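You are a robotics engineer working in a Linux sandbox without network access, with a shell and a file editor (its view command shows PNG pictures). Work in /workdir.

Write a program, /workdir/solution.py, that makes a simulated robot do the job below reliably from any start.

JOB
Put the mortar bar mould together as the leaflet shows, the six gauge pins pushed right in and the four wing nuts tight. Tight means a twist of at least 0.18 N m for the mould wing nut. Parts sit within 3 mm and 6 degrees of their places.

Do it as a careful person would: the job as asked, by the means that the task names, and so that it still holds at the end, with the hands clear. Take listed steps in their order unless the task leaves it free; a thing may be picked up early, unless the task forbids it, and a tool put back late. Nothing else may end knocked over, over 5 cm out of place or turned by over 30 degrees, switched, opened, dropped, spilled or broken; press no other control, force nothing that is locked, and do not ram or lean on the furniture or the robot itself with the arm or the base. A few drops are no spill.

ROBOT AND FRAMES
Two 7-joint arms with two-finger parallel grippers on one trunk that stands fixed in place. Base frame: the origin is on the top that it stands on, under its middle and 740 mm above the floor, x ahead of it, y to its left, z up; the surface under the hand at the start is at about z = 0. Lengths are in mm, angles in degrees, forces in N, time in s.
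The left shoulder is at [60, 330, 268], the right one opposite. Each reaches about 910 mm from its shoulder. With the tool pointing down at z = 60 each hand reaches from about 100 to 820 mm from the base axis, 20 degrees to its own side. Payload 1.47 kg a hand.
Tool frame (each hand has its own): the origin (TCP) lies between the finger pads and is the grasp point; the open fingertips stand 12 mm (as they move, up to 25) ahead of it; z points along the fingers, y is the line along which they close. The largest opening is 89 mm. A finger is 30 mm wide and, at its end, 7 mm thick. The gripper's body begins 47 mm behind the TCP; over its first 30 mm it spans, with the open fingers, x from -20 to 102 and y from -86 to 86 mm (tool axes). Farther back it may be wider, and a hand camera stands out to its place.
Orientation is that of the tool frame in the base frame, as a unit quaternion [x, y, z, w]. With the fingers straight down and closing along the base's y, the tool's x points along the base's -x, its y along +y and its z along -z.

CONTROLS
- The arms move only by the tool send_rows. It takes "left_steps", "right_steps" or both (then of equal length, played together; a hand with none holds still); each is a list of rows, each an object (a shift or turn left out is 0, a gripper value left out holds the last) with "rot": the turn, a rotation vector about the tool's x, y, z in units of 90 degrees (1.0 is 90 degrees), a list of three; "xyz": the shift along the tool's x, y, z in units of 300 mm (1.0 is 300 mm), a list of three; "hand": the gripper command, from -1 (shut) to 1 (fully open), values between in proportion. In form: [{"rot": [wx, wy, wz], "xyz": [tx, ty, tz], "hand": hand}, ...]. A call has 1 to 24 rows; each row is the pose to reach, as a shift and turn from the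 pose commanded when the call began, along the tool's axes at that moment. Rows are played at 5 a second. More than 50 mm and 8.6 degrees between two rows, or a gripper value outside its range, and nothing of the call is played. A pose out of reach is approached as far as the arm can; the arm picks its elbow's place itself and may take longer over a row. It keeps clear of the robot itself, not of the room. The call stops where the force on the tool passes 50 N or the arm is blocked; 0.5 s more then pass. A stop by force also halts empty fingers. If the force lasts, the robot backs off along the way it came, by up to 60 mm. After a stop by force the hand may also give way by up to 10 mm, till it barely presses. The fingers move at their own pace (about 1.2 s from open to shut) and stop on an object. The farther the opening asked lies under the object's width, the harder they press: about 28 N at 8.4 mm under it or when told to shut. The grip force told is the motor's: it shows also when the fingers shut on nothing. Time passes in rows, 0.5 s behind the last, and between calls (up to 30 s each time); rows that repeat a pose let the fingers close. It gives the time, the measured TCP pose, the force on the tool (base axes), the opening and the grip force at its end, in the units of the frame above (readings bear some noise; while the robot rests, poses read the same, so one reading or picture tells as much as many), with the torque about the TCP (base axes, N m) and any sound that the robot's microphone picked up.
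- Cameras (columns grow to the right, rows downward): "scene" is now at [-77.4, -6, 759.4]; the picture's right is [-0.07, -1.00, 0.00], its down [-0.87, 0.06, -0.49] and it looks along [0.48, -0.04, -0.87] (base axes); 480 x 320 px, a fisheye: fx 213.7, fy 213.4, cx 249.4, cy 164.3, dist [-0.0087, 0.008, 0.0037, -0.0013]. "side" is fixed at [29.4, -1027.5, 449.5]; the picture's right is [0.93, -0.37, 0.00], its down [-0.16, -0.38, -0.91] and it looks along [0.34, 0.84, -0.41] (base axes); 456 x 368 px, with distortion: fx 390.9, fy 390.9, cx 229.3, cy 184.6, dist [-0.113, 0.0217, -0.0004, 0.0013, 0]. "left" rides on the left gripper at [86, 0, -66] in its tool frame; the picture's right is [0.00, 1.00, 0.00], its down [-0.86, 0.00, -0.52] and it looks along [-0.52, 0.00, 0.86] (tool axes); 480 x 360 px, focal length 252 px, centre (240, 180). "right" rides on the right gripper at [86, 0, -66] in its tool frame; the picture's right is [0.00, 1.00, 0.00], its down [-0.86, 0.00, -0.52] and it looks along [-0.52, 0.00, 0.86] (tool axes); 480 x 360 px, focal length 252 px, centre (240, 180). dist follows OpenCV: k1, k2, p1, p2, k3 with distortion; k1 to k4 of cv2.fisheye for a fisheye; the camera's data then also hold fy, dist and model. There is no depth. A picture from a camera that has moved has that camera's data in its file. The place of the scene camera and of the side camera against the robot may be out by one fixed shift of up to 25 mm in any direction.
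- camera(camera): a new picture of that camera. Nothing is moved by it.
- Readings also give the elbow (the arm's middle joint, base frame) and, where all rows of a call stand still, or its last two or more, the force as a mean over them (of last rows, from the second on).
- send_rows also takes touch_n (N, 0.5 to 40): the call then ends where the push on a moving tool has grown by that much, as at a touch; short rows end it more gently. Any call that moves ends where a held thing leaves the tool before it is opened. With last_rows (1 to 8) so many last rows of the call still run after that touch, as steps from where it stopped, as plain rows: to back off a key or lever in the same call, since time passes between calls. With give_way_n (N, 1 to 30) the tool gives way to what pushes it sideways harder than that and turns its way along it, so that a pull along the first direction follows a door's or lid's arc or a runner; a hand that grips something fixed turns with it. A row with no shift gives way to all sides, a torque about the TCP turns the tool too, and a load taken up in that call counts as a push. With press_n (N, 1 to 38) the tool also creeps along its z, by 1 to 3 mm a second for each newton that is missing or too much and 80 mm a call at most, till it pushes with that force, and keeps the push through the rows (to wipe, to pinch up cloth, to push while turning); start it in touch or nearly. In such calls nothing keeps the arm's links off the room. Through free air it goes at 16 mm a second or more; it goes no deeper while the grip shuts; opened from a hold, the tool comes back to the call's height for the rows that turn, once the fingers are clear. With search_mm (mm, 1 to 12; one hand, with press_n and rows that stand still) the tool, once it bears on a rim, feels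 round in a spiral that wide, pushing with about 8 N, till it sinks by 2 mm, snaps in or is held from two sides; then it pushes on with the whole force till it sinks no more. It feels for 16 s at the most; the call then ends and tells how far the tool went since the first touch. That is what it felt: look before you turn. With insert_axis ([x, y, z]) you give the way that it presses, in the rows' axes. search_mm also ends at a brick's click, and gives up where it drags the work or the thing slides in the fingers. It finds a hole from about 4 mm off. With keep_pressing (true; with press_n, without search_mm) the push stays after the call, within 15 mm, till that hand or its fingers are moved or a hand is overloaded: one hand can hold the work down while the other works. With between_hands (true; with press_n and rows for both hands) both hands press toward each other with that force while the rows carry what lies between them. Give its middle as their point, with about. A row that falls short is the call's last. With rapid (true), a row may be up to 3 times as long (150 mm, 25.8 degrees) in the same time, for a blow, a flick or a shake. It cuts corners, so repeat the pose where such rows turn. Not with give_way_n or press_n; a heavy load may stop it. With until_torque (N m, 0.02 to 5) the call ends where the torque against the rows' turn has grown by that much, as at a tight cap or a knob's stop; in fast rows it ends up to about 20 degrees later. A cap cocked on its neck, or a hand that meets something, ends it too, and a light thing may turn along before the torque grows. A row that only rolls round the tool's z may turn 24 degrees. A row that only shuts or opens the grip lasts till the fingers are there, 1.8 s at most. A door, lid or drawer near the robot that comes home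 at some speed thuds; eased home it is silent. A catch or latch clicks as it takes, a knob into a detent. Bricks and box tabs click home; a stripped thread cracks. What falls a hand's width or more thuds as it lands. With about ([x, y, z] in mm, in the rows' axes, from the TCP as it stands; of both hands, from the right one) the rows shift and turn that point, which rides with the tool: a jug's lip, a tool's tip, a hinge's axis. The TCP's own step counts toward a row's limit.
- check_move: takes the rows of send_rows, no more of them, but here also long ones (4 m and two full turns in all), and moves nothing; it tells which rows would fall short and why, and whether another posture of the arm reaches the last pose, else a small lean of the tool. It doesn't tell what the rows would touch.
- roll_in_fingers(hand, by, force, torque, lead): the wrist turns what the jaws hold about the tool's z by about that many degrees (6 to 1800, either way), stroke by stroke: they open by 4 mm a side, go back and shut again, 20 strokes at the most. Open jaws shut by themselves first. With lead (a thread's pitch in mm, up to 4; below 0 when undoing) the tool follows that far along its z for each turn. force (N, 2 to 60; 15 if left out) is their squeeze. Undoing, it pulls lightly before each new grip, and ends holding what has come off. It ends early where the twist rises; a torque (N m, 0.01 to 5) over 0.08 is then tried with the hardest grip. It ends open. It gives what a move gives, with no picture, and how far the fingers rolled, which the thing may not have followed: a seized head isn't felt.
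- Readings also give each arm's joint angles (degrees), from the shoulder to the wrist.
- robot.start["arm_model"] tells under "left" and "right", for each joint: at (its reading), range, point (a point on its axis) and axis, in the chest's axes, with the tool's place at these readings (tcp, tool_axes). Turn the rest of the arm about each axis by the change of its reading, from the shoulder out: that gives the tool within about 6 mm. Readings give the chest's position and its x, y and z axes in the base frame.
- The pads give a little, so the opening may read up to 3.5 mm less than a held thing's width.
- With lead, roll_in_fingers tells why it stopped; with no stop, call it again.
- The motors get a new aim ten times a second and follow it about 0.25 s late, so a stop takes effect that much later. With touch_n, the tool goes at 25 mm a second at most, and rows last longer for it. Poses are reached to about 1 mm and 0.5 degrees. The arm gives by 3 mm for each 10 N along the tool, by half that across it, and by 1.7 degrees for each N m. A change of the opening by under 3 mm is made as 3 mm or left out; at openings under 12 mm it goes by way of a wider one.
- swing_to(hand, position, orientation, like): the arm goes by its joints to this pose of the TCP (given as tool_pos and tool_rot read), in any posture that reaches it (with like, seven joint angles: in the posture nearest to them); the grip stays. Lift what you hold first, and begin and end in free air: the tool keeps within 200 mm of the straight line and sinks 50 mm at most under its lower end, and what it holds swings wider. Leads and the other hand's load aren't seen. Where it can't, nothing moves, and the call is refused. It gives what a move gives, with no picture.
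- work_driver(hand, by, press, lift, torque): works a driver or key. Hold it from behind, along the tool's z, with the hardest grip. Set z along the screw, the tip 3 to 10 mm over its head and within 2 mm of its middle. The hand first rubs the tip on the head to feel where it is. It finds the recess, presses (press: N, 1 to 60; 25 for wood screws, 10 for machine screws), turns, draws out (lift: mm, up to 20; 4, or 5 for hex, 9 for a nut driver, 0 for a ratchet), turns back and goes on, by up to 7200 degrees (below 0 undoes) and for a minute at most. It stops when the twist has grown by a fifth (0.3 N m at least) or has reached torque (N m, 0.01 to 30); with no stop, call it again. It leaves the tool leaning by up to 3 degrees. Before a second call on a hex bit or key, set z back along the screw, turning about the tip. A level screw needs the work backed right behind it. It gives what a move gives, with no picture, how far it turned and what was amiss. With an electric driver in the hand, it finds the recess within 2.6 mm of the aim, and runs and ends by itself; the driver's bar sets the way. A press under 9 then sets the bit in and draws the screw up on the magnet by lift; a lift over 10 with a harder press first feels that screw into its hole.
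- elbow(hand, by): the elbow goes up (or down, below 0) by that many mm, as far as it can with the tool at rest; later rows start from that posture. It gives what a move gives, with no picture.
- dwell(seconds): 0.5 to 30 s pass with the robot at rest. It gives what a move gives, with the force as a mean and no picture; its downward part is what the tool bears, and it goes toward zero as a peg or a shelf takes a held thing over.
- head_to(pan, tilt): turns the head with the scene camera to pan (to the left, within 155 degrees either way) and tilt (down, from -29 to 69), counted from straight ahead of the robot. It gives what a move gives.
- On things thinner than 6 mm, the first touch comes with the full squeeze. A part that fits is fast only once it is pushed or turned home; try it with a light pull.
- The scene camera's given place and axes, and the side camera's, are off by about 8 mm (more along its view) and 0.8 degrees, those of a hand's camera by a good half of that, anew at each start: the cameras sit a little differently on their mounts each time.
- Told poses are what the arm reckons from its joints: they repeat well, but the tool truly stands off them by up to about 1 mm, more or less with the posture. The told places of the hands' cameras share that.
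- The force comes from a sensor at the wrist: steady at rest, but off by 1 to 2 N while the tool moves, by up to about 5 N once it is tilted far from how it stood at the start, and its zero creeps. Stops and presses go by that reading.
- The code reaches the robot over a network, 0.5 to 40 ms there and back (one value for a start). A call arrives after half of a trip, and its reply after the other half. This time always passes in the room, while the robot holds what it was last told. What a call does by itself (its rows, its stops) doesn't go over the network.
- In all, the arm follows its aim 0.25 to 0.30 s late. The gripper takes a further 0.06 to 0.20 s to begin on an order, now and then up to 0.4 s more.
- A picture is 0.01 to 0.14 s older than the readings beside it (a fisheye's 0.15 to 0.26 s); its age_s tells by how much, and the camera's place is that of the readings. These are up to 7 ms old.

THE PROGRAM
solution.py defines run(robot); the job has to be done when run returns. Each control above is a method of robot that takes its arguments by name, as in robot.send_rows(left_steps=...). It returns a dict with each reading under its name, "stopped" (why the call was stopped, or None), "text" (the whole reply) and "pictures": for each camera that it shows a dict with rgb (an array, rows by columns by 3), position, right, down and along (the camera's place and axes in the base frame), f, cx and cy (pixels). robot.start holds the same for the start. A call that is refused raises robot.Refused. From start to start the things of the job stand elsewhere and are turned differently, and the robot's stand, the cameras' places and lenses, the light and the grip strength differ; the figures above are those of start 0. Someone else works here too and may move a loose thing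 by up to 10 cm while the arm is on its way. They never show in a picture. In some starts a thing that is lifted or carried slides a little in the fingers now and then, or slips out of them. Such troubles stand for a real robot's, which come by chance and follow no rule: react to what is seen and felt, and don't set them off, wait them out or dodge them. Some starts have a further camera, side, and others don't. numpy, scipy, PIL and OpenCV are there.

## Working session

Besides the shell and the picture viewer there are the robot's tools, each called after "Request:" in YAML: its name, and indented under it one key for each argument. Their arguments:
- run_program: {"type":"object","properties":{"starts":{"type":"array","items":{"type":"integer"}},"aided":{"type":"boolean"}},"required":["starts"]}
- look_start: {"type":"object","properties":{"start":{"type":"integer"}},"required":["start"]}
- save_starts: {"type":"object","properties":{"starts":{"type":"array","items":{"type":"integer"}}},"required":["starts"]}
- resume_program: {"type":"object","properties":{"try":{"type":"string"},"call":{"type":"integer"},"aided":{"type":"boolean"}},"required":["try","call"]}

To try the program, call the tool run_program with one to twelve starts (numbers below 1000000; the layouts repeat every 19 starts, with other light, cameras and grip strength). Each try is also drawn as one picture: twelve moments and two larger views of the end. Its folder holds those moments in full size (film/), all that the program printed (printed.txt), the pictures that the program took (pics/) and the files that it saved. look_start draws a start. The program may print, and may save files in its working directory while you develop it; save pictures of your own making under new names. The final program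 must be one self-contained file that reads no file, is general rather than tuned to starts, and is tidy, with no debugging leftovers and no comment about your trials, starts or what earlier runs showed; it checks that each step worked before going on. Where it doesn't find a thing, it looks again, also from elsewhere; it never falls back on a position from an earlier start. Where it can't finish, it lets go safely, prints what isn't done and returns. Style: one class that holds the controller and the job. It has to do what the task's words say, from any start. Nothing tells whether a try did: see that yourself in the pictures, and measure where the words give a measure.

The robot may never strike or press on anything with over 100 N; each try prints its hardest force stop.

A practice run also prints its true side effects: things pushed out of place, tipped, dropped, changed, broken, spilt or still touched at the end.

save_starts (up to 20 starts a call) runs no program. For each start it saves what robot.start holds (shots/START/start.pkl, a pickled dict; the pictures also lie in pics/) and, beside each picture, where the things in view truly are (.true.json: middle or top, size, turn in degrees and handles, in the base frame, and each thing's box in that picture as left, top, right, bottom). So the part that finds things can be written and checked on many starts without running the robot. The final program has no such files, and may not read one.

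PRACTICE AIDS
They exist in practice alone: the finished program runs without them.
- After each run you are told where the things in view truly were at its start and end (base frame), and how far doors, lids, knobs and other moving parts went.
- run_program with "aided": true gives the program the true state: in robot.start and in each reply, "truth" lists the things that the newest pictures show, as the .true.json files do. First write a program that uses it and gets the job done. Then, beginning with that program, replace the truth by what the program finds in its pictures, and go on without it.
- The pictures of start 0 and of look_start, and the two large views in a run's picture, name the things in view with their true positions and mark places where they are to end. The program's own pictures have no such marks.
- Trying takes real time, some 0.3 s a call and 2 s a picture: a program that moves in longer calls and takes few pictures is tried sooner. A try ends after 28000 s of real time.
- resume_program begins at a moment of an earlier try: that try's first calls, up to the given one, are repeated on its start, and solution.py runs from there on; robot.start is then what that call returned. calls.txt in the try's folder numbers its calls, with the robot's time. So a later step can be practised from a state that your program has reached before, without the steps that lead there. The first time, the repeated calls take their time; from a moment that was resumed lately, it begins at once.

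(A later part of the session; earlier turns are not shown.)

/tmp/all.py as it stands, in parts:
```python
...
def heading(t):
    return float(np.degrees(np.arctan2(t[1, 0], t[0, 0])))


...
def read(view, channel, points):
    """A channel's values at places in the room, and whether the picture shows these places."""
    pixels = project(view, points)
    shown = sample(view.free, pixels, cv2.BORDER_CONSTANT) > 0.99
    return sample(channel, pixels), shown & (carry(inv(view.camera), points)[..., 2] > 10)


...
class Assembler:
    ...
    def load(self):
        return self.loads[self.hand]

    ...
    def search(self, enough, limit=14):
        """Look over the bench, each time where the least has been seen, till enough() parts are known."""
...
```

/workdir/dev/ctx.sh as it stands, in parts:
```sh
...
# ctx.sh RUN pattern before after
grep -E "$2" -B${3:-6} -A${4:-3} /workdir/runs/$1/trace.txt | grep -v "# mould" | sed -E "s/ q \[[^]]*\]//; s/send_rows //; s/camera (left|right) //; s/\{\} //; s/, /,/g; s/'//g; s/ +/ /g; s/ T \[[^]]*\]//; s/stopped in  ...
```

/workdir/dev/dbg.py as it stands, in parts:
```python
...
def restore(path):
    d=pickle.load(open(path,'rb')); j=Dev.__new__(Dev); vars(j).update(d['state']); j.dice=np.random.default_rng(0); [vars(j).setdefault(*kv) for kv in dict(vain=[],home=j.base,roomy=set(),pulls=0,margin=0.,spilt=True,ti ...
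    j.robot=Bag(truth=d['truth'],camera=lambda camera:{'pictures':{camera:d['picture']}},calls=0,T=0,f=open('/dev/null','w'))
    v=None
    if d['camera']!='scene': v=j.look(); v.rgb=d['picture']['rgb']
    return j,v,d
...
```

```bash
cd /workdir/dev; cat z_dev.py rdrop.py dbg.py; cat v.py crop.py; grep -n "def " d_arm.py
```

```text
import pickle, time, os, copy, traceback
np.set_printoptions(precision=2,suppress=True,linewidth=200)
NAMES={'plate':'end plate','wall':'mould wall','pin':'gauge pin','nut':'mould wing nut'}
class Spy:
    "logs pictures, states and truth for offline work"
    def __init__(s,robot):
        s.r=robot; s.Refused=robot.Refused; s.start=robot.start; s.truth=robot.start.get('truth'); s.job=None; s.n=0; s.T=time.time(); s.calls=0; s.f=open('trace.txt','w')
    def __getattr__(s,name):
        def call(**k):
            s.calls+=1
            try: o=getattr(s.r,name)(**k)
            except s.r.Refused as e:
                print(s.calls,name,'REFUSED',e,np.round(k.get('like',[])),np.round(k.get('position',[])),file=s.f,flush=True); raise
            j=s.job
            if name=='camera':
                s.truth=o.get('truth'); s.n+=1
                where=[f.name for f in traceback.extract_stack() if f.name not in('call','look','<module>')][-3:]
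                pickle.dump(dict(picture=o['pictures'][k['camera']],camera=k['camera'],truth=s.truth,state=j.snapshot(),where=where,call=s.calls),open(f'v{s.n:03d}.pkl','wb'))
                print(s.calls,'camera',k['camera'],f'v{s.n:03d}',where,file=s.f,flush=True)
            elif name!='check_move':
                h=j.hand; extra=[l for l in o['text'].split('\n') if (':' not in l[:26] or l.startswith(('sound','heard'))) and 'joints allow' not in l and not l.startswith('stopped')]
                print(s.calls,name,h,len(k.get(h+'_steps',[])),{a:b for a,b in k.items() if a in('touch_n','press_n','search_mm','until_torque','give_way_n')},'t',o['t'],o[h+'_tool_pos'],'F',o[h+'_ft_force'],'T',o[h+'_wrist_torque'],'w',o[h+'_width'],o[h+'_grip_force'],'q',np.round(o[h+'_joint angles']).astype(int).tolist(),(o['stopped'] or '')[:90],extra or '',('DEV',np.round(np.subtract(o[h+'_joint angles'],k['like'])).astype(int).tolist()) if 'like' in k and np.abs(np.subtract(o[h+'_joint angles'],k['like'])).max()>4 else '',file=s.f,flush=True)
            return o
        return call
class Dev(Assembler):
    def snapshot(s):
        d={k:v for k,v in vars(s).items() if k not in('robot','now','dice') and not callable(v)}
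        d['now']={k:v for k,v in s.now.items() if k not in('pictures','truth')}
        return d
    def say(s,*a):
        print('   #',*a,f"[{s.robot.calls} t={s.now['t']} real={time.time()-s.robot.T:.0f}]",file=s.robot.f,flush=True)
    def truth(s,kind,spot):
        L=[t for t in s.robot.truth or [] if t['name']==NAMES.get(kind,'mould base')]
        if L:
            t=min(L,key=lambda t:np.linalg.norm(np.array(t['centre'])-spot)); return np.array(t['centre']),t['yaw'],t['tilt']
    def err(s,kind,pose):
        t=s.truth(kind,middle(kind,pose) if kind in BOXES else pose[:3,3])
        if t is None: return 'unseen'
        m=middle(kind,pose) if kind in BOXES else pose[:3,3]
        return f"err{np.round(m-t[0],1)} yaw{wrap(heading(pose)-t[1]-90*(kind=='plate'),180):.1f} tilt{t[2]}"
    def sight_load(s,view,fresh=False):
        g=s.load.grip
        try: r=super().sight_load(view,fresh)
        except RuntimeError as m: s.say(m); raise
        d=s.load.grip; p=np.array([s.load.pad[0],0,s.load.pad[1]]); e=d@inv(g)
        print('   # load',s.load.kind,f'{r.score:.2f}',r.count,'ASTRAY '+str(r.x.round(1)) if s.load.astray else '','same' if d is g else np.append(carry(e,p)-p,rotvec(e)).round(1),s.err(s.load.kind,view.tool@d),file=s.robot.f,flush=True); return r
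    def fit_mould(s,view,pose,*a):
        r=super().fit_mould(view,pose,*a); print('   # mould',f'{r.score:.2f}',r.count,r.x.round(2),s.err('base',r.base),file=s.robot.f,flush=True); return r
    def note(s,m):
        print('   # MISHAP',repr(m)[:150],[f.name for f in traceback.extract_tb(m.__traceback__)][3:],file=s.robot.f,flush=True)
        if not isinstance(m,RuntimeError): traceback.print_exc(file=s.robot.f)
    def advance(s):
        st=s.next_step(); r=super().advance(); print('   # STEP',st[0].__name__,st[1:],r,s.now['t'],file=s.robot.f,flush=True); return r
    def pick_up(s,p):
        print('   # PICK',p.hand,stance(p.part),p.part.spot.round(),p.hold.pitch,p.hold.opening,p.hold.final,round(p.cost,1),file=s.robot.f,flush=True); return super().pick_up(p)
    def set_aside(s):
        s.say('ASIDE',s.load.stance,s.load.astray,s.load.tries); return super().set_aside()
    def drag(s,p):
        s.say('DRAG',p.part.kind); return super().drag(p)
    def feel_wings(s):
        r=super().feel_wings(); s.say('wings',round(r,1)); return r
    def plan_pull(s):
        r=super().plan_pull()
        if r: s.say('PULL',r.hand,r.stud,r.way.round(),(r.end[:2,3]-s.base[:2,3]).round(),round(heading(inv(s.base)@r.end)),r.cramped)
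        return r
    def find_mould(s):
        s.fit_mould=lambda *a:Assembler.fit_mould(s,*a)
        try: super().find_mould()
        finally: del s.fit_mould
        s.say('FOUND',s.base[:2,3].round(1),round(heading(s.base),1),s.err('base',s.base))
    def retrieve(s,p):
        s.say('RETRIEVE',stance(p),p.spot.round(),p.floor,p.misses); return super().retrieve(p)
    def plan_retrieval(s,p):
        r=super().plan_retrieval(p); s.say('HOW',stance(p),p.spot.round(),r.hand,r.hold.pitch,r.hold.opening,np.round(r.hold.pad),r.way); return r
    def level_bar(s,seat):
        r=super().level_bar(seat); print('   # height',round(r,1),file=s.robot.f); return r
    def sight_nut(s,v,i):
        r=super().sight_nut(v,i); print('   # nut',i,*(('UNSEEN',) if r is None else (r[2,3].round(1),s.err('nut',r))),file=s.robot.f); return r
    def sight_pin(s,v,i):
        r=super().sight_pin(v,i); print('   # pin',i,round(r,1),s.err('pin',s.seat('pin',i)),file=s.robot.f); return r
def resumed(robot,path):
    spy=Spy(robot); j=Dev.__new__(Dev); vars(j).update(pickle.load(open('/workdir/runs/'+path+'.pkl','rb'))['state']); [vars(j).setdefault(*kv) for kv in dict(vain=[],home=j.base,roomy={k for k in COUNT if j.fitted[k]},pulls=0,margin=0.,spilt=True,tints={h:(.3,5.) for h in HANDS}).items()]; [vars(p).setdefault('floor',0.) for p in j.loose]; j.robot=spy; spy.job=j; j.dice=np.random.default_rng(0); j.now=robot.start; j.skew=dict(j.offsets); j.aims={h:j.tool(h) for h in HANDS}; return j
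def tell(j,w=''):
    print(w,j.reading('tool_pos'),'F',j.reading('ft_force'),'T',j.reading('wrist_torque'),'w',j.reading('width'),(j.now['stopped'] or '')[:230])
def true(j,kind):
    j.look(); p=j.tool()[:3,3]; L=[t for t in j.robot.truth if t['name']==NAMES[kind]]
    if L: t=min(L,key=lambda t:np.linalg.norm(np.array(t['centre'])-p)); print('   truth',t['centre'],t['yaw'],t['tilt'],t.get('foot_top_z'))
def run(robot):
    spy=Spy(robot); j=Dev(spy); spy.job=j
    R=np.random.default_rng(int(abs(robot.start['left_tool_pos'][0]*1000+robot.start['right_tool_pos'][1]*77)))
    j.survey(); j.roomy=set(COUNT)
    def drop(kind):
        pick=j.plan(kind)
        if pick is None or pick.slide is not None: return
        j.pick_up(pick); load=j.load; mode=R.choice(['lift','near','above','line','over'],p=[.15,.2,.25,.2,.2])
        if mode!='lift':
            seats,costs,joints=j.puts(j.hand,kind,[load]); k=costs[0].argmin()
            if np.isfinite(costs[0,k]):
                i,spin=seats[k]; ap=approach(kind,j.seat(kind,i)@turn(z=spin),load.grip); j.travel(joints[0,k],ap[0])
                if mode=='line': j.move(shift(*R.normal(0,2,2),2)@ap[1])
                if mode=='over': j.move(shift(*R.normal(0,35,2),10)@ap[0]@turn(z=R.normal(0,20)))
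                if mode=='near': j.move(shift(*R.normal(0,70,2),25)@ap[0]@turn(z=R.normal(0,25)))
        j.loads[j.hand]=None
        way=np.append(R.normal(0,9,2),0)*(mode in('lift','near','over')); tilt=R.normal(0,2,3)*(mode in('lift','near','over'))
        j.play([shift(*way*k)@j.aim@turn(*tilt*k) for k in(1,2,3,4)],40)
        spot=j.tool()[:3,3]*(1,1,0)+(0,0,20); j.say('DROP',kind,mode,spot.round()); j.recover(); views=[]
        for _ in range(3):
            eyes=[v.camera[:3,3] for v in views]
            views.append(j.look_at(spot,(280,340),(22,36,50),lambda pose:sum(4*max(0,1-np.linalg.norm((pose@CAMERA_MOUNT)[:3,3]-e)/220) for e in eyes)))
        j.say('VIEWS',kind,spy.n-2,*spot.round())
    plan=[('plate',1),('plate',1),('wall',1),('wall',1)] if R.uniform()<.4 else [('plate',0),('plate',0),('wall',0),('wall',1),('wall',1),('wall',1)]
    for kind,d in plan:
        try:
            if d: drop(kind)
            else: j.persist(j.fit_next,kind,tries=4)
        except Exception as e:
            j.note(e)
            try: j.withdraw()
            except Exception: pass
import pickle,sys,glob,os,time,json
sys.path.insert(0,'/workdir/dev')
from sheet import sheet
SRC=''.join(open(f).read() for f in sorted(glob.glob('/workdir/dev/[a-i]_*.py'))+['/workdir/dev/z_dev.py']); open('/tmp/all.py','w').write(SRC)
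exec(compile(SRC,'/tmp/all.py','exec'))
np.set_printoptions(precision=2,suppress=True,linewidth=200)
S=lambda s:pickle.load(open(f'/workdir/shots/{s}/start.pkl','rb'))
def draw(items,scale=2,colour=(255,0,0),ims=None):
    ims={} if ims is None else ims
    for view,body,local,bl,own in items:
        if id(view) not in ims: ims[id(view)]=cv2.resize(view.rgb,None,fx=scale,fy=scale,interpolation=cv2.INTER_CUBIC)
        im=ims[id(view)]; e=seen_edges(view,body,local,bl,own)
        for p in (e.pixels+.5)*scale-.5: cv2.circle(im,(int(round(p[0])),int(round(p[1]))),0 if scale<3 else 1,colour,-1)
    return list(ims.values())
def restore(path):
    d=pickle.load(open(path,'rb')); j=Dev.__new__(Dev); vars(j).update(d['state']); j.dice=np.random.default_rng(0); [vars(j).setdefault(*kv) for kv in dict(vain=[],home=j.base,roomy=set(),pulls=0,margin=0.,spilt=True,tints={h:(.3,5.) for h in HANDS}).items()]; [vars(p).setdefault('floor',0.) for p in j.loose]
    j.robot=Bag(truth=d['truth'],camera=lambda camera:{'pictures':{camera:d['picture']}},calls=0,T=0,f=open('/dev/null','w'))
    v=None
    if d['camera']!='scene': v=j.look(); v.rgb=d['picture']['rgb']
    return j,v,d
def shots(run,word=''):
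    out=[]
    for p in sorted(glob.glob(f'/workdir/runs/{run}/v*.pkl')):
        if word in ' '.join(pickle.load(open(p,'rb'))['where']): out.append(p)
    return out
def layout(s):
    "all true things of a layout"
    T={}
    for f in glob.glob(f'/workdir/shots/{s%19}/pics/*.true.json'):
        for t in json.load(open(f))['things']: T[tuple(t['centre'])]=t
    return list(T.values())
"python3 v.py run n n n : pictures with model overlay"
from dbg import *
run=sys.argv[1]; ims=[]; scale=int(os.environ.get('Z',1))
for n in sys.argv[2:]:
    j,v,d=restore(f'/workdir/runs/{run}/v{int(n):03d}.pkl'); C=inv(v.camera)
    if os.environ.get('RAW'): ims.append(cv2.resize(v.rgb,None,fx=scale,fy=scale,interpolation=cv2.INTER_CUBIC)); continue
    try:
        if j.load: j.sight_load(v)
    except RuntimeError as m: print(m)
    r=j.fit_mould(v,j.base); print(n,d['where'],'mould',round(r.score,2),r.count)
    if r.score>.5: j.base,j.plates=r.base,r.plates
    I={}
    things=[(k,j.seat(k,i)) for k in('wall','pin') for i in j.fitted[k]]+[('plate',j.base@j.plates[i]) for i in j.fitted['plate']]
    bl=[p for k,t in things for p in placed_solids(SHAPES[k],C@t)]
    draw([(v,SHAPES['base'],C@j.base,bl,False)]+[(v,SHAPES[k],C@t,[],False) for k,t in things if k=='plate'],scale,(255,0,0),I)
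    draw([(v,SHAPES[p.kind],C@p.pose,[],False) for p in j.loose],scale,(0,0,255),I)
    if j.load: draw([(v,SHAPES[j.load.kind],C@v.tool@j.load.grip,[],False)],scale,(255,255,0),I)
    ims+=list(I.values())
sheet(ims,'/workdir/pics/s.png',min(len(ims),3 if scale==1 else 2),1)
"crop.py RUN:n:x,y,z ... : zoomed crops round a point"
from dbg import *
ims=[]
for a in sys.argv[1:]:
    run,n,p=a.split(':'); j,v,d=restore(f'/workdir/runs/{run}/v{int(n):03d}.pkl')
    u=project(v,np.array(eval(p),float)); R=int(os.environ.get('R',60))
    im=cv2.getRectSubPix(v.rgb,(2*R,2*R),(float(u[0]),float(u[1]))); ims.append(cv2.resize(im,(320,320),interpolation=cv2.INTER_CUBIC))
sheet(ims,'/workdir/pics/s.png',min(len(ims),3),1)
3:def arm_from(model, chest):
25:def link_frames(arm, joints):
38:def tool_frames(arm, joints):
42:def link_spheres(arm, joints):
48:def solve(arm, goals, joints, rounds):
65:def postures(arm, goals):
89:def strain(arm, joints):
98:def grown(solids, margin):
102:def clearance(middles, radii, solids):
110:def sphere_gap(middles, radii, others, other_radii):
116:def carry_all(frames, points):
```

```bash
cd /workdir/runs; for d in 0[34]*_start*; do n=$(grep -c "slipped out" $d/trace.txt 2>/dev/null); s=$(grep -c "STEP" $d/trace.txt 2>/dev/null); if [ "$s" -gt 8 ] 2>/dev/null; then echo "$d steps=$s slips=$n: $(grep 'slipped out' $d/trace.txt | sed -e "s/.*the \([a-z]*\) slipped[^[]*/\1 /" -e "s/'//g" -e 's/persist, advance, advance, //' -e 's/, check_load//' -e 's/fit_next, //' | tr '\n' ';' | cut -c1-420)"; fi; done; sed -n 95,125p ../dev/d_arm.py
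```

```text
030_start0 steps=27 slips=0: 
030_start1 steps=35 slips=1: nut [deliver, set_aside, set_aside, travel];
030_start10 steps=29 slips=0: 
030_start12 steps=27 slips=0: 
030_start16 steps=21 slips=0: 
030_start3 steps=25 slips=0: 
030_start5 steps=24 slips=0: 
030_start9 steps=35 slips=3: pin [deliver, travel];nut [deliver, set_aside, set_aside, glide, play];nut [deliver, travel];
032_start10 steps=16 slips=0: 
034_start9 steps=16 slips=0: 
035_start9 steps=10 slips=0: 
036_start9 steps=19 slips=0: 
040_start10 steps=34 slips=0: 
040_start5 steps=31 slips=1: nut [deliver, start_nut, feel_in, wiggle, play];
040_start6 steps=28 slips=0: 
041_start10 steps=102 slips=0: 
041_start11 steps=18 slips=0: 
041_start12 steps=33 slips=0: 
041_start13 steps=29 slips=0: 
041_start4 steps=29 slips=0: 
041_start5 steps=32 slips=0: 
041_start7 steps=29 slips=0: 
041_start8 steps=29 slips=0: 
044_start10 steps=36 slips=0: 
045_start19 steps=30 slips=1: nut [deliver, start_nut, feel_in, wiggle, play];
045_start20 steps=35 slips=3: pin [pick_up, pick_up, take_up, move, glide, play];nut [pick_up, pick_up, take_up, move, glide, play];nut [deliver, travel];
045_start21 steps=34 slips=3: nut [deliver, start_nut, feel_in, wiggle, play];nut [deliver, start_nut, jaws, play];nut [retrieve, retrieve, take_up, move, glide, play];
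045_start22 steps=23 slips=2: nut [deliver, start_nut, feel_in, wiggle, play];nut [retrieve, retrieve, take_up, move, glide, play];
045_start28 steps=32 slips=1: pin [pick_up, pick_up, take_up, move, glide, play];
045_start34 steps=30 slips=0: 
045_start35 steps=38 slips=2: nut [deliver, travel];nut [deliver, start_nut, feel_in, wiggle, play];
045_start36 steps=30 slips=1: pin [pick_up, pick_up, take_up, move, glide, play];
045_start37 steps=29 slips=0: 
    return np.where(room.min(axis=-1) > 5, cost, np.inf)


def grown(solids, margin):
    return [planes - (0, 0, 0, margin) for planes in solids]


def clearance(middles, radii, solids):
    """For each row of spheres, the least distance to any of the convex solids."""
    starts = np.cumsum([0] + [len(planes) for planes in solids[:-1]])
    planes = np.vstack(solids).astype(np.float32)
    heights = middles.astype(np.float32) @ planes[:, :3].T + planes[:, 3]
    return (np.maximum.reduceat(heights, starts, axis=-1).min(axis=-1) - radii).min(axis=-1)


def sphere_gap(middles, radii, others, other_radii):
    squares = (middles ** 2).sum(axis=-1)[..., None] + (others ** 2).sum(axis=-1)[..., None, :]
    apart = np.sqrt(np.maximum(squares - 2 * middles @ np.swapaxes(others, -1, -2), 0))
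    return (apart - radii[:, None] - other_radii).min(axis=(-1, -2))


def carry_all(frames, points):
    return np.asarray(points, float) @ np.swapaxes(frames[..., :3, :3], -1, -2) + frames[..., None, :3, 3]
```

```bash
cd /workdir/dev; cat ctx.sh tr.sh; for r in 040_start5 045_start19 045_start21 045_start22 045_start35; do echo "== $r"; grep -B9 "slipped out.*start_nut" ../runs/$r/trace.txt | sed -e 's/ q \[[^]]*\]//' -e 's/send_rows //' | cut -c1-190; done
```

```text
#!/bin/bash
# ctx.sh RUN pattern before after
grep -E "$2" -B${3:-6} -A${4:-3} /workdir/runs/$1/trace.txt | grep -v "# mould" | sed -E "s/ q \[[^]]*\]//; s/send_rows //; s/camera (left|right) //; s/\{\} //; s/, /,/g; s/'//g; s/ +/ /g; s/ T \[[^]]*\]//; s/stopped in row/stop/; s/\((left|right) hand\)//; s/\(DEV[^)]*\)//; s/RuntimeError//; s/touch_n: //" | cut -c1-${W:-135}
#!/bin/bash
# tr.sh run from to : compact trace
awk -v a=${2:-0} -v b=${3:-99999} '/^[0-9]/{n=$1} n>=a&&n<=b' /workdir/runs/$1/trace.txt | sed -E "s/ q \[[^]]*\]//; s/send_rows //; s/camera (left|right) //; s/\{\} //; s/, /,/g; s/'//g; s/ +/ /g" | cut -c1-${W:-170}
== 040_start5
   # load nut 0.64 135  [ 0.3  0.1  0.  -0.  -1.   0.5] err[-0.3  1.4 -0.3] yaw-13.4 tilt2
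   # mould 0.92 329 [ 0.03  0.42  0.24 -0.28 -0.04 -0.1   0.09  0.01  0.09 -0.02] err[ -0.1   1.1 -33.3] yaw0.0 tilt0
669 left 6 {} t 1229.3 [215.6, 340.6, 102.7] F [0.6, 0.1, -0.3] T [-0.01, 0.03, -0.1] w 35.6 18.9  
670 camera left v141 ['fit_next', 'deliver', 'start_nut']
   # mould 0.84 345 [ 0.03 -1.13 -0.08 -0.66 -0.01 -0.09  0.04  0.01  0.01 -0.  ] err[  0.1  -0.  -33.7] yaw-0.0 tilt0
671 left 2 {} t 1230.4 [215.4, 339.0, 84.1] F [0.1, 0.4, -0.3] T [-0.04, -0.01, -0.03] w 35.6 18.6  
672 left 3 {} t 1231.6 [214.8, 339.8, 81.1] F [0.3, 0.4, -0.3] T [-0.04, 0.01, -0.05] w 35.6 18.7  
673 left 24 {'touch_n': 8} t 1236.9 [215.1, 340.0, 77.1] F [0.1, 1.2, -0.7] T [-0.06, 0.0, -0.05] w 35.3 18.5  
674 left 24 {'touch_n': 6} t 1239.4 [215.6, 340.1, 73.9] F [0.3, 0.4, -0.1] T [-0.03, 0.01, -0.05] w 32.9 0.8 stopped in row 11 (left hand): the held thing left the tool; the commanded pose 
   # MISHAP Mishap('the nut slipped out of the fingers') ['fit_next', 'deliver', 'start_nut', 'feel_in', 'wiggle', 'play', 'check_load']
== 045_start19
   # mould 0.88 646 [-0.8   0.21  0.01 -1.16 -0.23  0.29 -0.01 -0.07  0.31  0.04] err[ -0.5  -0.6 -34.2] yaw-0.2 tilt0
542 right 6 {} t 937.8 [220.2, 30.0, 97.1] F [-1.4, 0.5, -1.4] T [-0.14, -0.24, 0.01] w 36.0 17.4   
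543 camera right v123 ['fit_next', 'deliver', 'start_nut']
   # mould 0.88 758 [-0.17 -0.16 -0.01 -1.43 -0.37  0.18 -0.01  0.1   0.23  0.03] err[ -0.4  -0.8 -34.4] yaw-0.2 tilt0
544 right 1 {} t 939.3 [220.2, 29.9, 97.1] F [-1.2, 0.4, -1.2] T [-0.12, -0.2, 0.01] w 35.6 26.5   
545 right 2 {} t 940.2 [219.0, 30.1, 79.2] F [-1.6, 0.5, -1.3] T [-0.13, -0.23, 0.03] w 35.6 27.5   
546 right 3 {} t 941.4 [219.6, 29.8, 76.2] F [-1.4, 0.6, -1.3] T [-0.14, -0.22, 0.01] w 35.6 26.8   
547 right 24 {'touch_n': 8} t 946.7 [219.7, 29.4, 71.6] F [-1.3, 1.1, -1.4] T [-0.15, -0.21, -0.07] w 35.6 26.9   
548 right 24 {'touch_n': 6} t 949.7 [220.2, 31.5, 69.3] F [-1.5, 1.8, -1.0] T [-0.41, -0.05, -0.07] w 23.6 28.1 stopped in row 12 (right hand): the held thing left the tool; the commanded po
   # MISHAP RuntimeError('the nut slipped out of the fingers') ['fit_next', 'deliver', 'start_nut', 'feel_in', 'wiggle', 'play', 'check_load']
== 045_start21
   # load nut 0.62 161  [-0.6 -0.1 -0.  -0.1 -0.8  0.4] err[-0.4 -1.4 -2.3] yaw18.3 tilt2
   # mould 0.86 495 [-0.29 -0.89  0.01 -0.9  -0.07  0.32 -0.01 -0.03  0.29  0.02] err[ -0.3  -1.1 -33.9] yaw-0.5 tilt0
514 left 6 {} t 912.3 [375.1, 60.0, 103.2] F [1.9, -1.7, 0.4] T [0.07, -0.07, -0.39] w 34.7 15.5   
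515 camera left v110 ['fit_next', 'deliver', 'start_nut']
   # mould 0.84 778 [-0.36  0.04  0.07 -0.94 -0.24  0.25 -0.    0.02  0.24 -0.04] err[ -0.7  -1.2 -33.9] yaw-0.4 tilt0
516 left 1 {} t 913.3 [375.0, 60.0, 103.2] F [1.9, -1.6, 0.4] T [0.07, -0.08, -0.39] w 34.7 27.1   
517 left 2 {} t 914.2 [375.0, 60.2, 86.3] F [1.9, -1.7, 0.5] T [0.08, -0.08, -0.39] w 34.7 27.3   
518 left 3 {} t 915.4 [373.7, 59.3, 82.8] F [1.9, -1.6, 0.4] T [0.07, -0.09, -0.38] w 34.7 27.5   
519 left 24 {'touch_n': 8} t 920.1 [372.9, 60.7, 78.6] F [1.9, -1.8, 0.5] T [0.05, -0.07, -0.4] w 20.1 1.0 stopped in row 22 (left hand): the held thing left the tool; the commanded pose is 
   # MISHAP RuntimeError('the nut slipped out of the fingers') ['fit_next', 'deliver', 'start_nut', 'feel_in', 'wiggle', 'play', 'check_load']
--
   # load nut 0.74 150  [ 0.8 -0.2  0.  -0.3 -0.2  1.8] err[-0.1 -0.   0. ] yaw1.5 tilt90
732 swing_to left 0 {} t 1275.8 [381.7, 60.6, 179.9] F [1.1, -1.2, 0.3] T [0.17, 0.07, -0.19] w 35.4 15.4   
733 camera left v139 ['advance', 'fit_next', 'deliver']
   # load nut 0.62 142  [-0.6  0.1 -0.  -0.  -0.3 -0. ] err[0.4 0.  1.4] yaw15.8 tilt2
   # mould 0.84 818 [-1.59 -1.02 -0.13 -0.51 -0.05  0.11  0.03  0.07 -0.3  -0.07] err[ -1.6  -1.8 -33.5] yaw-0.7 tilt0
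734 left 6 {} t 1277.9 [378.9, 58.7, 109.3] F [1.6, -1.1, 0.6] T [0.19, 0.09, -0.22] w 35.4 15.5   
735 camera left v140 ['fit_next', 'deliver', 'start_nut']
   # mould 0.67 780 [-0.36 -0.49  0.03 -0.18 -0.24 -0.03  0.01  0.08 -0.31  0.02] err[ -1.8  -2.3 -33.2] yaw-0.6 tilt0
736 left 1 {} t 1279.2 [378.8, 58.7, 109.2] F [1.4, -1.0, 0.5] T [0.16, 0.1, -0.2] w 7.1 0.9 stopped in row 1 (left hand): the held thing left the tool; the commanded pose is now the   
   # MISHAP RuntimeError('the nut slipped out of the fingers') ['fit_next', 'deliver', 'start_nut', 'jaws', 'play', 'check_load']
== 045_start22
   # load nut 0.68 162  [0.4 0.2 0.  0.1 0.2 0.8] err[-0.8 -1.4 -0.2] yaw11.9 tilt1
   # mould 0.92 600 [ 0.88  1.8  -0.25 -0.6  -0.5   0.27  0.01 -0.18  0.49  0.14] err[  0.6  -1.2 -33.6] yaw0.1 tilt0
532 left 6 {} t 917.2 [229.2, -91.2, 105.3] F [-0.3, 1.0, -0.1] T [-0.06, 0.01, -0.1] w 35.6 16.7   
533 camera left v117 ['fit_next', 'deliver', 'start_nut']
   # mould 0.69 731 [ 0.76  0.75 -0.23  0.23 -0.03  0.01 -0.01  0.01  0.22 -0.02] err[ -0.3  -1.8 -32.8] yaw-0.1 tilt0
534 left 1 {} t 918.7 [229.2, -91.2, 105.1] F [-0.4, 1.0, -0.3] T [-0.05, -0.02, -0.1] w 35.6 26.8   
535 left 2 {} t 919.7 [227.2, -92.0, 88.2] F [-0.5, 0.8, -0.2] T [-0.04, -0.04, -0.09] w 35.6 27.0   
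536 left 3 {} t 920.9 [227.7, -91.6, 83.7] F [-0.5, 0.9, 0.0] T [-0.04, 0.01, -0.09] w 35.6 27.6   
537 left 24 {'touch_n': 8} t 924.6 [226.5, -90.4, 80.3] F [-0.9, 1.6, -0.3] T [-0.04, -0.08, -0.15] w 13.6 1.1 stopped in row 18 (left hand): the held thing left the tool; the commanded pose
   # MISHAP RuntimeError('the nut slipped out of the fingers') ['fit_next', 'deliver', 'start_nut', 'feel_in', 'wiggle', 'play', 'check_load']
== 045_start35
   # load nut 0.78 158  [ 0.2 -0.2 -0.   0.2 -1.3  1.2] err[ 0.5 -1.2  0.2] yaw11.6 tilt2
   # mould 0.91 650 [-0.79 -1.04  0.07 -0.76 -0.05  0.28  0.   -0.    0.36  0.03] err[  0.8  -0.5 -33.8] yaw0.3 tilt0
644 left 6 {} t 1109.8 [233.6, -116.8, 98.5] F [-2.1, 0.7, 1.7] T [-0.09, 0.1, -0.15] w 35.7 17.5   
645 camera left v146 ['fit_next', 'deliver', 'start_nut']
   # mould 0.84 733 [-0.25 -0.02 -0.04 -0.76 -0.02  0.25 -0.    0.12  0.23 -0.01] err[  1.   -0.7 -33.8] yaw0.2 tilt0
646 left 1 {} t 1111.3 [233.6, -116.8, 98.6] F [-2.1, 0.7, 1.7] T [-0.08, 0.09, -0.16] w 35.7 24.0   
647 left 2 {} t 1112.3 [233.1, -118.7, 81.7] F [-1.8, 0.6, 1.5] T [-0.07, 0.08, -0.14] w 35.7 24.5   
648 left 3 {} t 1113.5 [233.4, -117.6, 76.5] F [-2.1, 0.3, 2.6] T [-0.09, 0.11, -0.16] w 35.7 24.6   
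649 left 24 {'touch_n': 8} t 1116.2 [232.4, -116.7, 74.2] F [-2.1, 0.8, 1.7] T [-0.09, 0.07, -0.16] w 21.1 0.8 stopped in row 12 (left hand): the held thing left the tool; the commanded pose
   # MISHAP RuntimeError('the nut slipped out of the fingers') ['fit_next', 'deliver', 'start_nut', 'feel_in', 'wiggle', 'play', 'check_load']
```

```bash
cd /workdir/dev; cat > s1.py <<'E'
import glob,re,sys
for d in sorted(glob.glob('/workdir/runs/04[0145]_start*')):
    L=open(d+'/trace.txt').read().split('\n'); out=[]; pick=None
    for i,l in enumerate(L):
        if 'PICK' in l: pick=l.split(']')[1].split()[0] if 'lying' in l else 'U'
        if "'deliver']" in l and 'load nut' in L[i+1]:
            m=re.search(r'yaw(\S+)',L[i+1]); pop=any('slipped' in x for x in L[i:i+14])
            if m: out.append(f"{pick}:{float(m.group(1)):.0f}{'!' if pop else ''}")
    print(d[-11:],' '.join(out))
E
python3 s1.py
```

```text
040_start10 
/040_start4 
/040_start5 0:-13 0:48 0:-14 25:-13!
/040_start6 U:-0 0:-13 U:-0 U:-0
041_start10 
041_start11 
041_start12 U:-0 0:13 0:-77 0:13
041_start13 U:1 -12:-6 -12:-13 25:14
/041_start4 U:-0 0:-50 -12:14 0:-13
/041_start5 0:13 0:-14 -24:42 25:13
/041_start7 -12:-13 -12:-13 0:1 U:0
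/041_start8 U:12 -12:14 -35:-15 -24:-12
044_start10 U:-0 0:19 U:0 0:-14
045_start19 U:1 0:-0 -12:-29! -35:-12
045_start20 0:14 U:-4 -12:-57
045_start21 0:18! U:0 0:-13 -24:-15 45:16! 0:14
045_start22 U:70 0:-14 0:-13 25:12!
045_start28 
045_start33 
045_start34 0:-13 0:13 U:0 0:44
045_start35 U:-0 U:-0 0:-62 -24:12! -24:13
045_start36 U:-1 U:1 -12:13 -12:-12
045_start37 -12:0 -12:-14 0:2 -35:10
```

```bash
cd /workdir/dev; W=150 ./ctx.sh 045_start37 "PICK.*lying" 0 24 | head -56; python3 - <<'E'
import pickle
d=pickle.load(open('/workdir/runs/045_start37/v006.pkl','rb'))
from glob import glob
for p in sorted(glob('/workdir/runs/045_start37/v*.pkl'))[10:14]:
    d=pickle.load(open(p,'rb'))
    for t in d['truth'] or []:
        if 'nut' in t['name']: print(t)
E
```

```text
 # PICK left lying nut [490. 276. 6.] -12 50 True 1.1
428 left 1 t 746.0 [301.3,84.1,146.0] F [-0.4,-0.2,0.3] w 69.6 0.0 
429 swing_to left 0 t 748.6 [490.4,275.7,125.8] F [-0.4,-0.2,0.4] w 69.6 0.0 
430 v099 [pick_up,grasp,locate]
431 left 1 t 750.4 [490.0,275.7,126.8] F [-0.3,0.0,0.1] w 49.6 0.0 
432 left 4 t 751.7 [489.9,274.6,66.3] F [-0.3,-0.3,0.4] w 49.6 0.1 
433 v100 [pick_up,pick_up,grasp]
434 left 1 t 752.9 [489.7,274.9,58.4] F [-0.3,0.0,0.1] w 49.6 0.0 
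435 left 1 t 754.3 [489.0,274.9,58.2] F [-0.3,-0.3,0.4] w 16.3 0.1 
436 left 3 t 755.4 [480.9,263.6,47.3] F [-0.3,-0.4,0.4] w 16.3 0.1 
437 left 8 {6} t 757.5 [481.4,264.0,35.3] F [-1.1,-0.2,4.0] w 16.8 0.6 
438 left 6 t 759.3 [481.2,263.7,43.8] F [-0.3,-0.2,0.1] w 16.3 0.0 
439 left 1 t 760.6 [481.2,263.7,43.7] F [-0.3,-0.2,0.3] w 49.6 0.0 
440 left 2 t 761.5 [489.7,274.9,41.4] F [-0.3,-0.2,0.3] w 49.6 0.0 
441 left 4 {6} t 762.9 [489.1,274.6,26.6] F [-0.3,-0.1,0.3] w 49.6 0.0 
442 left 1 t 764.2 [489.3,274.5,26.9] F [-0.3,0.0,0.7] w 36.0 18.4 
443 left 7 t 766.2 [489.8,274.3,126.6] F [-0.3,-0.2,0.1] w 36.0 18.6 
444 v101 [fit_next,pick_up,pick_up]
 # load nut 0.73 153 [-0.1 -0.1 0. 0.4 -1.7 -2.3] err[ 0.7 0.1 -0.2] yaw1.0 tilt90
445 swing_to left 0 t 768.6 [530.3,283.2,191.6] F [-0.4,-0.2,0.0] w 36.0 18.2 
446 swing_to left 0 t 772.0 [409.3,137.2,167.0] F [-0.5,-0.1,0.1] w 36.0 18.3 
447 v102 [advance,fit_next,deliver]
 # load nut 0.70 152 [-0.3 -0.1 0. 0.2 0.2 -0.1] err[ 1.5 -0.7 -0.5] yaw0.5 tilt2
448 left 6 t 774.0 [407.5,137.5,96.9] F [-0.6,-0.1,0.0] w 36.0 18.4 
--
 # PICK right lying nut [ 468. -107. 6.] -12 50 True 2.3
458 swing_to left 0 t 798.5 [376.6,282.9,651.9] F [-0.3,-0.1,0.3] w 49.9 0.0 
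459 right 1 t 801.0 [376.8,-282.8,650.9] F [0.0,-0.9,0.0] w 70.4 0.1 
460 swing_to right 0 t 802.6 [529.5,-169.0,429.6] F [0.3,-0.1,-0.1] w 70.4 0.1 
461 swing_to right 0 t 804.1 [467.5,-107.2,125.7] F [0.2,-0.5,-1.2] w 70.4 0.0 
462 v104 [pick_up,grasp,locate]
463 right 1 t 805.9 [468.6,-107.2,125.5] F [0.1,-0.6,-0.6] w 50.4 0.1 
464 right 4 t 807.2 [468.2,-107.8,65.6] F [0.0,-0.7,-0.3] w 50.4 0.1 
465 v105 [pick_up,pick_up,grasp]
466 right 1 t 808.6 [468.0,-108.3,58.0] F [0.1,-0.2,-0.5] w 50.4 0.1 
467 right 1 t 810.0 [467.9,-108.3,58.0] F [0.2,-0.3,-0.5] w 17.3 0.0 
468 right 3 t 811.3 [469.8,-121.9,47.0] F [0.2,-0.3,-0.3] w 17.3 0.1 
469 right 8 {6} t 813.7 [470.0,-121.3,35.9] F [-0.2,-1.0,0.4] w 17.6 0.1 stop 8 : the force on the tool changed by as much as was asked; the 
470 right 4 t 815.0 [469.6,-121.7,42.6] F [0.2,-0.6,0.0] w 17.3 0.0 
471 right 1 t 816.3 [469.6,-122.1,42.4] F [0.2,-0.6,-0.6] w 50.4 0.0 
472 right 2 t 817.3 [468.1,-108.1,40.2] F [0.1,-0.8,-0.2] w 50.4 0.0 
473 right 4 {6} t 818.6 [468.2,-108.5,25.7] F [-0.7,-0.1,1.2] w 50.4 0.1 
474 right 1 t 820.0 [469.3,-108.5,27.3] F [1.9,-0.7,3.0] w 35.5 16.9 
475 right 7 t 821.9 [468.0,-108.8,124.8] F [0.2,-0.4,-0.6] w 35.5 16.9 
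476 v106 [fit_next,pick_up,pick_up]
 # load nut 0.71 154 [-0.4 0.3 -0. -0.2 0.6 -2.7] err[-0.2 -2.1 -0.4] yaw4.1 tilt90
477 swing_to right 0 t 823.8 [472.4,-149.2,150.1] F [0.0,0.6,-0.5] w 35.5 16.9 
478 swing_to right 0 t 825.4 [428.7,-62.2,167.2] F [-0.8,0.6,1.2] w 35.5 17.6 
479 v107 [advance,fit_next,deliver]
 # load nut 0.60 157 [ 0.2 0.1 -0. -0.2 -0.5 -0. ] err[ 0.5 -1. -1.2] yaw-13.8 tilt4
--
 # PICK right lying nut [ 486. -267. 6.] 0 50 True 3.1
489 right 1 t 847.2 [428.1,-59.9,166.1] F [-0.7,0.4,1.6] w 70.1 0.1 
490 swing_to right 0 t 852.2 [542.8,-152.3,290.3] F [-0.2,-0.3,0.7] w 70.1 0.2 
491 swing_to right 0 t 854.2 [483.6,-271.0,123.0] F [0.0,-0.1,-0.2] w 70.1 0.0 
492 v109 [pick_up,grasp,locate]
{'name': 'mould wing nut', 'centre': [516.0, -14.0, 6.0], 'size': [36.0, 12.0, 21.0], 'yaw': 93.0, 'tilt': 90, 'foot_top_z': [0.0, 12.0]}
{'name': 'mould wing nut', 'centre': [489.0, 276.0, 6.0], 'size': [36.0, 12.0, 21.0], 'yaw': 144.0, 'tilt': 90, 'foot_top_z': [0.0, 12.0]}
{'name': 'mould wing nut', 'centre': [468.0, -107.0, 6.0], 'size': [36.0, 12.0, 21.0], 'yaw': -174.0, 'tilt': 90, 'foot_top_z': [0.0, 12.0]}
{'name': 'mould wing nut', 'centre': [516.0, -14.0, 6.0], 'size': [36.0, 12.0, 21.0], 'yaw': 93.0, 'tilt': 90, 'foot_top_z': [0.0, 12.0]}
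{'name': 'mould wing nut', 'centre': [489.0, 276.0, 6.0], 'size': [36.0, 12.0, 21.0], 'yaw': 144.0, 'tilt': 90, 'foot_top_z': [0.0, 12.0]}
{'name': 'mould wing nut', 'centre': [468.0, -107.0, 6.0], 'size': [36.0, 12.0, 21.0], 'yaw': -174.0, 'tilt': 90, 'foot_top_z': [0.0, 12.0]}
{'name': 'mould wing nut', 'centre': [516.0, -14.0, 6.0], 'size': [36.0, 12.0, 21.0], 'yaw': 93.0, 'tilt': 90, 'foot_top_z': [0.0, 12.0]}
{'name': 'mould wing nut', 'centre': [489.0, 276.0, 6.0], 'size': [36.0, 12.0, 21.0], 'yaw': 144.0, 'tilt': 90, 'foot_top_z': [0.0, 12.0]}
{'name': 'mould wing nut', 'centre': [468.0, -107.0, 6.0], 'size': [36.0, 12.0, 21.0], 'yaw': -174.0, 'tilt': 90, 'foot_top_z': [0.0, 12.0]}
{'name': 'mould wing nut', 'centre': [516.0, -14.0, 6.0], 'size': [36.0, 12.0, 21.0], 'yaw': 93.0, 'tilt': 90, 'foot_top_z': [0.0, 12.0]}
{'name': 'mould wing nut', 'centre': [489.0, 276.0, 6.0], 'size': [36.0, 12.0, 21.0], 'yaw': 144.0, 'tilt': 90, 'foot_top_z': [0.0, 12.0]}
{'name': 'mould wing nut', 'centre': [468.0, -107.0, 6.0], 'size': [36.0, 12.0, 21.0], 'yaw': -174.0, 'tilt': 90, 'foot_top_z': [0.0, 12.0]}
```

```bash
cd /workdir/dev; W=170 ./ctx.sh 045_start20 "HOW" 0 8 | head -60; grep -h "HOW" ../runs/045_start2[012]/trace.txt | cut -c1-110
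```

```text
 # HOW nut [337. -34. 10.] right 0 0 [-12. 24.] [-55. 0.23 0. ] [613 t=1052.5 real=1919]
614 right 1 t 1056.6 [248.9,-33.8,173.8] F [0.0,-0.2,-0.2] w 0.0 19.5 
615 swing_to right 0 t 1062.0 [325.1,-34.3,145.3] F [-0.3,0.1,0.2] w 0.0 19.2 
616 right 4 t 1063.3 [325.1,-34.6,90.3] F [-0.2,0.3,0.4] w 0.0 19.3 
617 right 9 {6} t 1065.7 [325.5,-34.2,49.6] F [-0.2,0.1,0.2] w 0.0 19.1 
618 right 19 {press_n: 5} t 1070.1 [272.4,-33.0,24.9] F [3.6,-0.8,6.2] w 0.0 18.9 
619 right 7 t 1072.0 [269.8,-34.3,122.6] F [0.0,-0.1,0.1] w 0.0 19.3 
 # STEP fit_next (nut,) False 1072.0
620 right 1 t 1074.3 [270.1,-34.3,122.3] F [0.2,0.0,0.0] w 88.2 0.0 
--
 # HOW nut [338. -34. 11.] right 0 0 [-12. 24.] [-55. 0.26 0. ] [626 t=1081.2 real=1953]
627 right 1 t 1085.2 [358.3,-34.2,195.2] F [0.3,0.3,-0.2] w 0.0 20.3 
628 swing_to right 0 t 1086.3 [325.6,-34.3,145.4] F [0.1,0.1,-0.2] w 0.0 20.1 
629 right 4 t 1087.7 [325.8,-34.0,90.1] F [-0.1,0.1,-0.2] w 0.0 20.5 
630 right 9 {6} t 1090.0 [325.7,-34.1,49.7] F [0.3,-0.1,-0.1] w 0.0 20.8 
631 right 19 {press_n: 5} t 1094.4 [272.8,-32.9,24.9] F [3.5,-0.4,5.3] w 0.0 20.2 
632 right 7 t 1096.4 [270.4,-33.9,122.4] F [0.2,0.1,0.1] w 0.0 20.3 
 # STEP fit_next (nut,) False 1096.4
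633 right 1 t 1098.6 [270.7,-33.9,122.3] F [0.2,0.4,0.1] w 88.2 0.0 
--
 # HOW nut [337. -34. 11.] right 0 0 [-12. 24.] [-55. 0.25 0. ] [641 t=1107.0 real=1983]
642 right 1 t 1111.0 [354.9,-44.0,195.3] F [-0.1,0.3,-0.1] w 0.0 22.5 
643 swing_to right 0 t 1112.0 [325.4,-34.8,145.6] F [0.0,0.1,0.1] w 0.0 22.7 
644 right 4 t 1113.4 [325.7,-34.8,90.1] F [-0.2,0.3,0.3] w 0.0 23.0 
645 right 9 {6} t 1115.8 [325.7,-34.3,49.6] F [-0.3,0.3,0.4] w 0.0 22.9 
646 right 19 {press_n: 5} t 1120.2 [272.7,-32.8,24.9] F [3.2,-0.9,5.8] w 0.0 22.2 
647 right 7 t 1122.1 [270.2,-33.9,122.7] F [-0.4,0.0,0.0] w 0.0 22.5 
 # STEP fit_next (nut,) False 1122.1
648 right 1 t 1124.4 [270.2,-33.8,122.3] F [-0.4,0.0,0.0] w 88.2 0.2 
--
 # HOW nut [337. -34. 10.] right 0 0 [-12. 24.] [-55. 0.28 0. ] [656 t=1132.6 real=2014]
657 right 1 t 1136.2 [337.1,-34.3,158.6] F [0.0,0.3,0.1] w 0.0 22.7 
658 swing_to right 0 t 1137.0 [325.3,-33.1,145.6] F [0.1,0.2,0.1] w 0.0 22.6 
659 right 4 t 1138.4 [325.7,-33.8,90.3] F [0.0,0.1,0.5] w 0.0 22.2 
660 right 9 {6} t 1140.8 [325.5,-33.8,49.7] F [-0.5,-0.5,0.1] w 0.0 23.0 
661 right 19 {press_n: 5} t 1145.1 [272.8,-32.6,24.9] F [3.8,-0.9,6.2] w 0.0 22.8 
662 right 7 t 1147.1 [269.9,-34.0,122.7] F [0.0,0.2,-0.2] w 0.0 22.7 
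 # STEP fit_next (nut,) False 1147.1
663 right 1 t 1149.4 [270.0,-34.0,122.2] F [0.1,0.2,-0.2] w 88.2 0.0 
--
 # HOW nut [338. -34. 11.] left 40 48.0 [-11. 22.] None [671 t=1157.3 real=2043]
672 swing_to right 0 t 1160.8 [470.8,-129.8,449.2] F [0.1,0.0,-0.2] w 88.2 0.0 
673 swing_to right 0 t 1163.0 [376.3,-283.0,651.4] F [0.0,0.0,-0.3] w 88.2 0.1 
674 swing_to left 0 t 1164.9 [534.9,144.4,440.6] F [-0.4,0.1,-0.7] w 50.2 0.1 
675 swing_to left 0 t 1166.9 [331.4,-33.8,128.8] F [-0.3,-0.1,-0.5] w 50.2 0.0 
676 left 4 t 1168.2 [332.0,-34.5,73.8] F [-0.2,-0.4,-0.5] w 50.2 0.1 
677 left 12 {6} t 1171.4 [332.1,-34.5,31.1] F [-0.9,-0.3,-0.2] w 50.2 0.2 stop 12 : the force on the tool changed by as much as was asked; the 
 # MISHAP ("a move was cut short: stop 12 : the force on the tool changed by as much as was asked; the commanded pose now lies [fit_next,retrieve,retrieve,move]
678 left 1 t 1172.6 [332.2,-34.4,31.1] F [-0.1,-0.2,-0.3] w 61.9 0.1 
--
 # HOW nut [337. -34. 11.] left 0 0 [12. 24.] [-55. 0.19 0. ] [683 t=1181.7 real=2073]
684 left 1 t 1185.7 [268.0,-74.1,133.8] F [-0.1,-0.1,-0.6] w 0.0 21.0 
685 swing_to left 0 t 1187.9 [324.6,-33.8,144.6] F [0.1,0.1,-0.5] w 0.0 20.7 
686 left 4 t 1189.3 [325.1,-34.4,89.5] F [-0.3,0.2,-0.5] w 0.0 21.2 
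687 left 9 {6} t 1191.7 [324.4,-34.3,47.8] F [-0.1,0.4,-0.6] w 0.0 20.8 
688 left 19 {press_n: 5} t 1196.0 [271.2,-35.0,24.4] F [3.2,0.8,4.6] w 0.0 20.7 
689 left 7 t 1198.0 [269.7,-34.0,121.4] F [-0.1,0.1,-0.3] w 0.0 21.2 
 # STEP fit_next (nut,) False 1198.0
690 left 1 t 1200.3 [269.5,-34.3,121.2] F [-0.1,0.1,-0.7] w 88.2 0.1 
--
   # HOW nut [337. -34.  10.] right 0 0 [-12.  24.] [-55.     0.23   0.  ] [613 t=1052.5 real=1919]
   # HOW nut [338. -34.  11.] right 0 0 [-12.  24.] [-55.     0.26   0.  ] [626 t=1081.2 real=1953]
   # HOW nut [337. -34.  11.] right 0 0 [-12.  24.] [-55.     0.25   0.  ] [641 t=1107.0 real=1983]
   # HOW nut [337. -34.  10.] right 0 0 [-12.  24.] [-55.     0.28   0.  ] [656 t=1132.6 real=2014]
   # HOW nut [338. -34.  11.] left 40 48.0 [-11.  22.] None [671 t=1157.3 real=2043]
   # HOW nut [337. -34.  11.] left 0 0 [12. 24.] [-55.     0.19   0.  ] [683 t=1181.7 real=2073]
   # HOW nut [337. -34.  10.] right 0 0 [-12.  24.] [-55.     0.19   0.  ] [698 t=1210.2 real=2106]
   # HOW nut [337. -34.  10.] right 0 0 [12. 24.] [-55.     0.21   0.  ] [716 t=1246.5 real=2148]
   # HOW nut [336. -33.  11.] right 0 0 [12. 24.] [-55.     0.22   0.  ] [731 t=1275.8 real=2183]
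   # HOW nut [336. -34.  11.] right 0 0 [-12.  24.] [-55.     0.22   0.  ] [746 t=1303.3 real=2216]
   # HOW nut [337. -34.  11.] right 0 0 [-12.  24.] [-55.     0.26   0.  ] [761 t=1335.2 real=2255]
   # HOW nut [337. -34.  11.] right 0 0 [-12.  24.] [-55.     0.25   0.  ] [776 t=1361.4 real=2288]
   # HOW nut [338. -34.  11.] left 40 48.0 [-11.  22.] None [791 t=1387.6 real=2319]
   # HOW pin [ 163. -430.    7.] right 40 30.0 [-11.  22.] None [430 t=751.7 real=1510]
   # HOW pin [ 164. -431.    7.] right 40 54.0 [-11.  22.] None [443 t=783.5 real=1545]
   # HOW lying nut [399.   3.   6.] left 0 0 [-9. 24.] [53.72 11.79  0.  ] [756 t=1303.7 real=2457]
   # HOW lying nut [399.   3.   6.] left 0 0 [-12.  24.] [53.72 11.82  0.  ] [771 t=1332.0 real=2496]
   # HOW lying nut [399.   3.   6.] left 0 42.0 [-8. 20.] None [786 t=1360.6 real=2531]
   # HOW lying nut [416.  -4.   6.] left 0 0 [-3. 24.] [29.48 46.43  0.  ] [804 t=1388.5 real=2569]
   # HOW upturned nut [261. -88.  23.] left 0 48.0 [-4. 20.] None [723 t=1208.5 real=2284]
   # HOW upturned nut [268. -82.  23.] left 0 0 [-12.  24.] [ 33.09 -43.93   0.  ] [738 t=1238.0 real=2345]
   # HOW nut [269. -84.  23.] left 0 0 [ 3. 24.] [ 33.11 -43.92   0.  ] [748 t=1259.8 real=2378]
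   # HOW nut [269. -84.  23.] left 0 0 [ 3. 24.] [ 33.11 -43.91   0.  ] [758 t=1280.3 real=2413]
   # HOW nut [270. -84.  23.] left 0 0 [ 3. 24.] [ 33.13 -43.9    0.  ] [768 t=1300.3 real=2445]
```

```bash
cd /workdir/dev; grep -h "look_down" ../runs/045_start20/trace.txt | head -4; grep -h "look_down" ../runs/045_start22/trace.txt | head -20 | cut -d' ' -f4 | tr '\n' ' '; grep -h "look_down" ../runs/045_start28/trace.txt | head -3
```

```text
355 camera right v086 ['search', 'look_down', 'look_at']
583 camera right v126 ['search', 'look_down', 'look_at']
608 camera right v131 ['search', 'look_down', 'look_at']
613 camera right v133 ['retrieve', 'look_down', 'look_at']
v123 v125 v126 v128 v129 v134 v135 v137 v138 v139 v140 v145 v149 v150 v152 v153 v158 v159 v161 v162 395 camera left v091 ['search', 'look_down', 'look_at']
420 camera right v099 ['search', 'look_down', 'look_at']
479 camera left v112 ['search', 'look_down', 'look_at']
```

```bash
cd /workdir/dev; R=45 python3 crop.py 045_start20:133:337,-34,10 045_start20:135:337,-34,10 045_start22:125:269,-83,20 045_start22:135:269,-83,20 045_start22:150:269,-83,20 045_start28:99:322,-168,7; python3 - <<'E'
from dbg import *
j,v,d=restore('/workdir/runs/045_start20/v133.pkl')
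print([t for t in d['truth'] if 'nut' in t['name'] or 'base' in t['name']]); print(j.base[:3,3],heading(j.base),j.fitted)
E
```

```text
[{'name': 'mould base', 'centre': [453.0, 46.0, 33.0], 'size': [204.0, 216.0, 65.0], 'yaw': 90.0, 'tilt': 0, 'foot_top_z': [0.0, 65.0]}, {'name': 'mould wing nut', 'centre': [336.0, -34.0, 11.0], 'size': [36.0, 12.0, 21.0], 'yaw': -79.0, 'tilt': 0, 'foot_top_z': [0.0, 21.0]}, {'name': 'mould wing nut', 'centre': [544.0, -40.0, 69.0], 'size': [36.0, 12.0, 21.0], 'yaw': 177.0, 'tilt': 0, 'foot_top_z': [58.0, 79.0]}, {'name': 'mould wing nut', 'centre': [544.0, 132.0, 69.0], 'size': [36.0, 12.0, 21.0], 'yaw': -4.0, 'tilt': 0, 'foot_top_z': [58.0, 79.0]}]
[453.09  46.9   -0.7 ] 89.80112850917466 {'plate': {0, 1}, 'wall': {0, 1, 2, 3}, 'pin': {0, 1, 2, 3, 4, 5}, 'nut': {0, 1, 2}}
```

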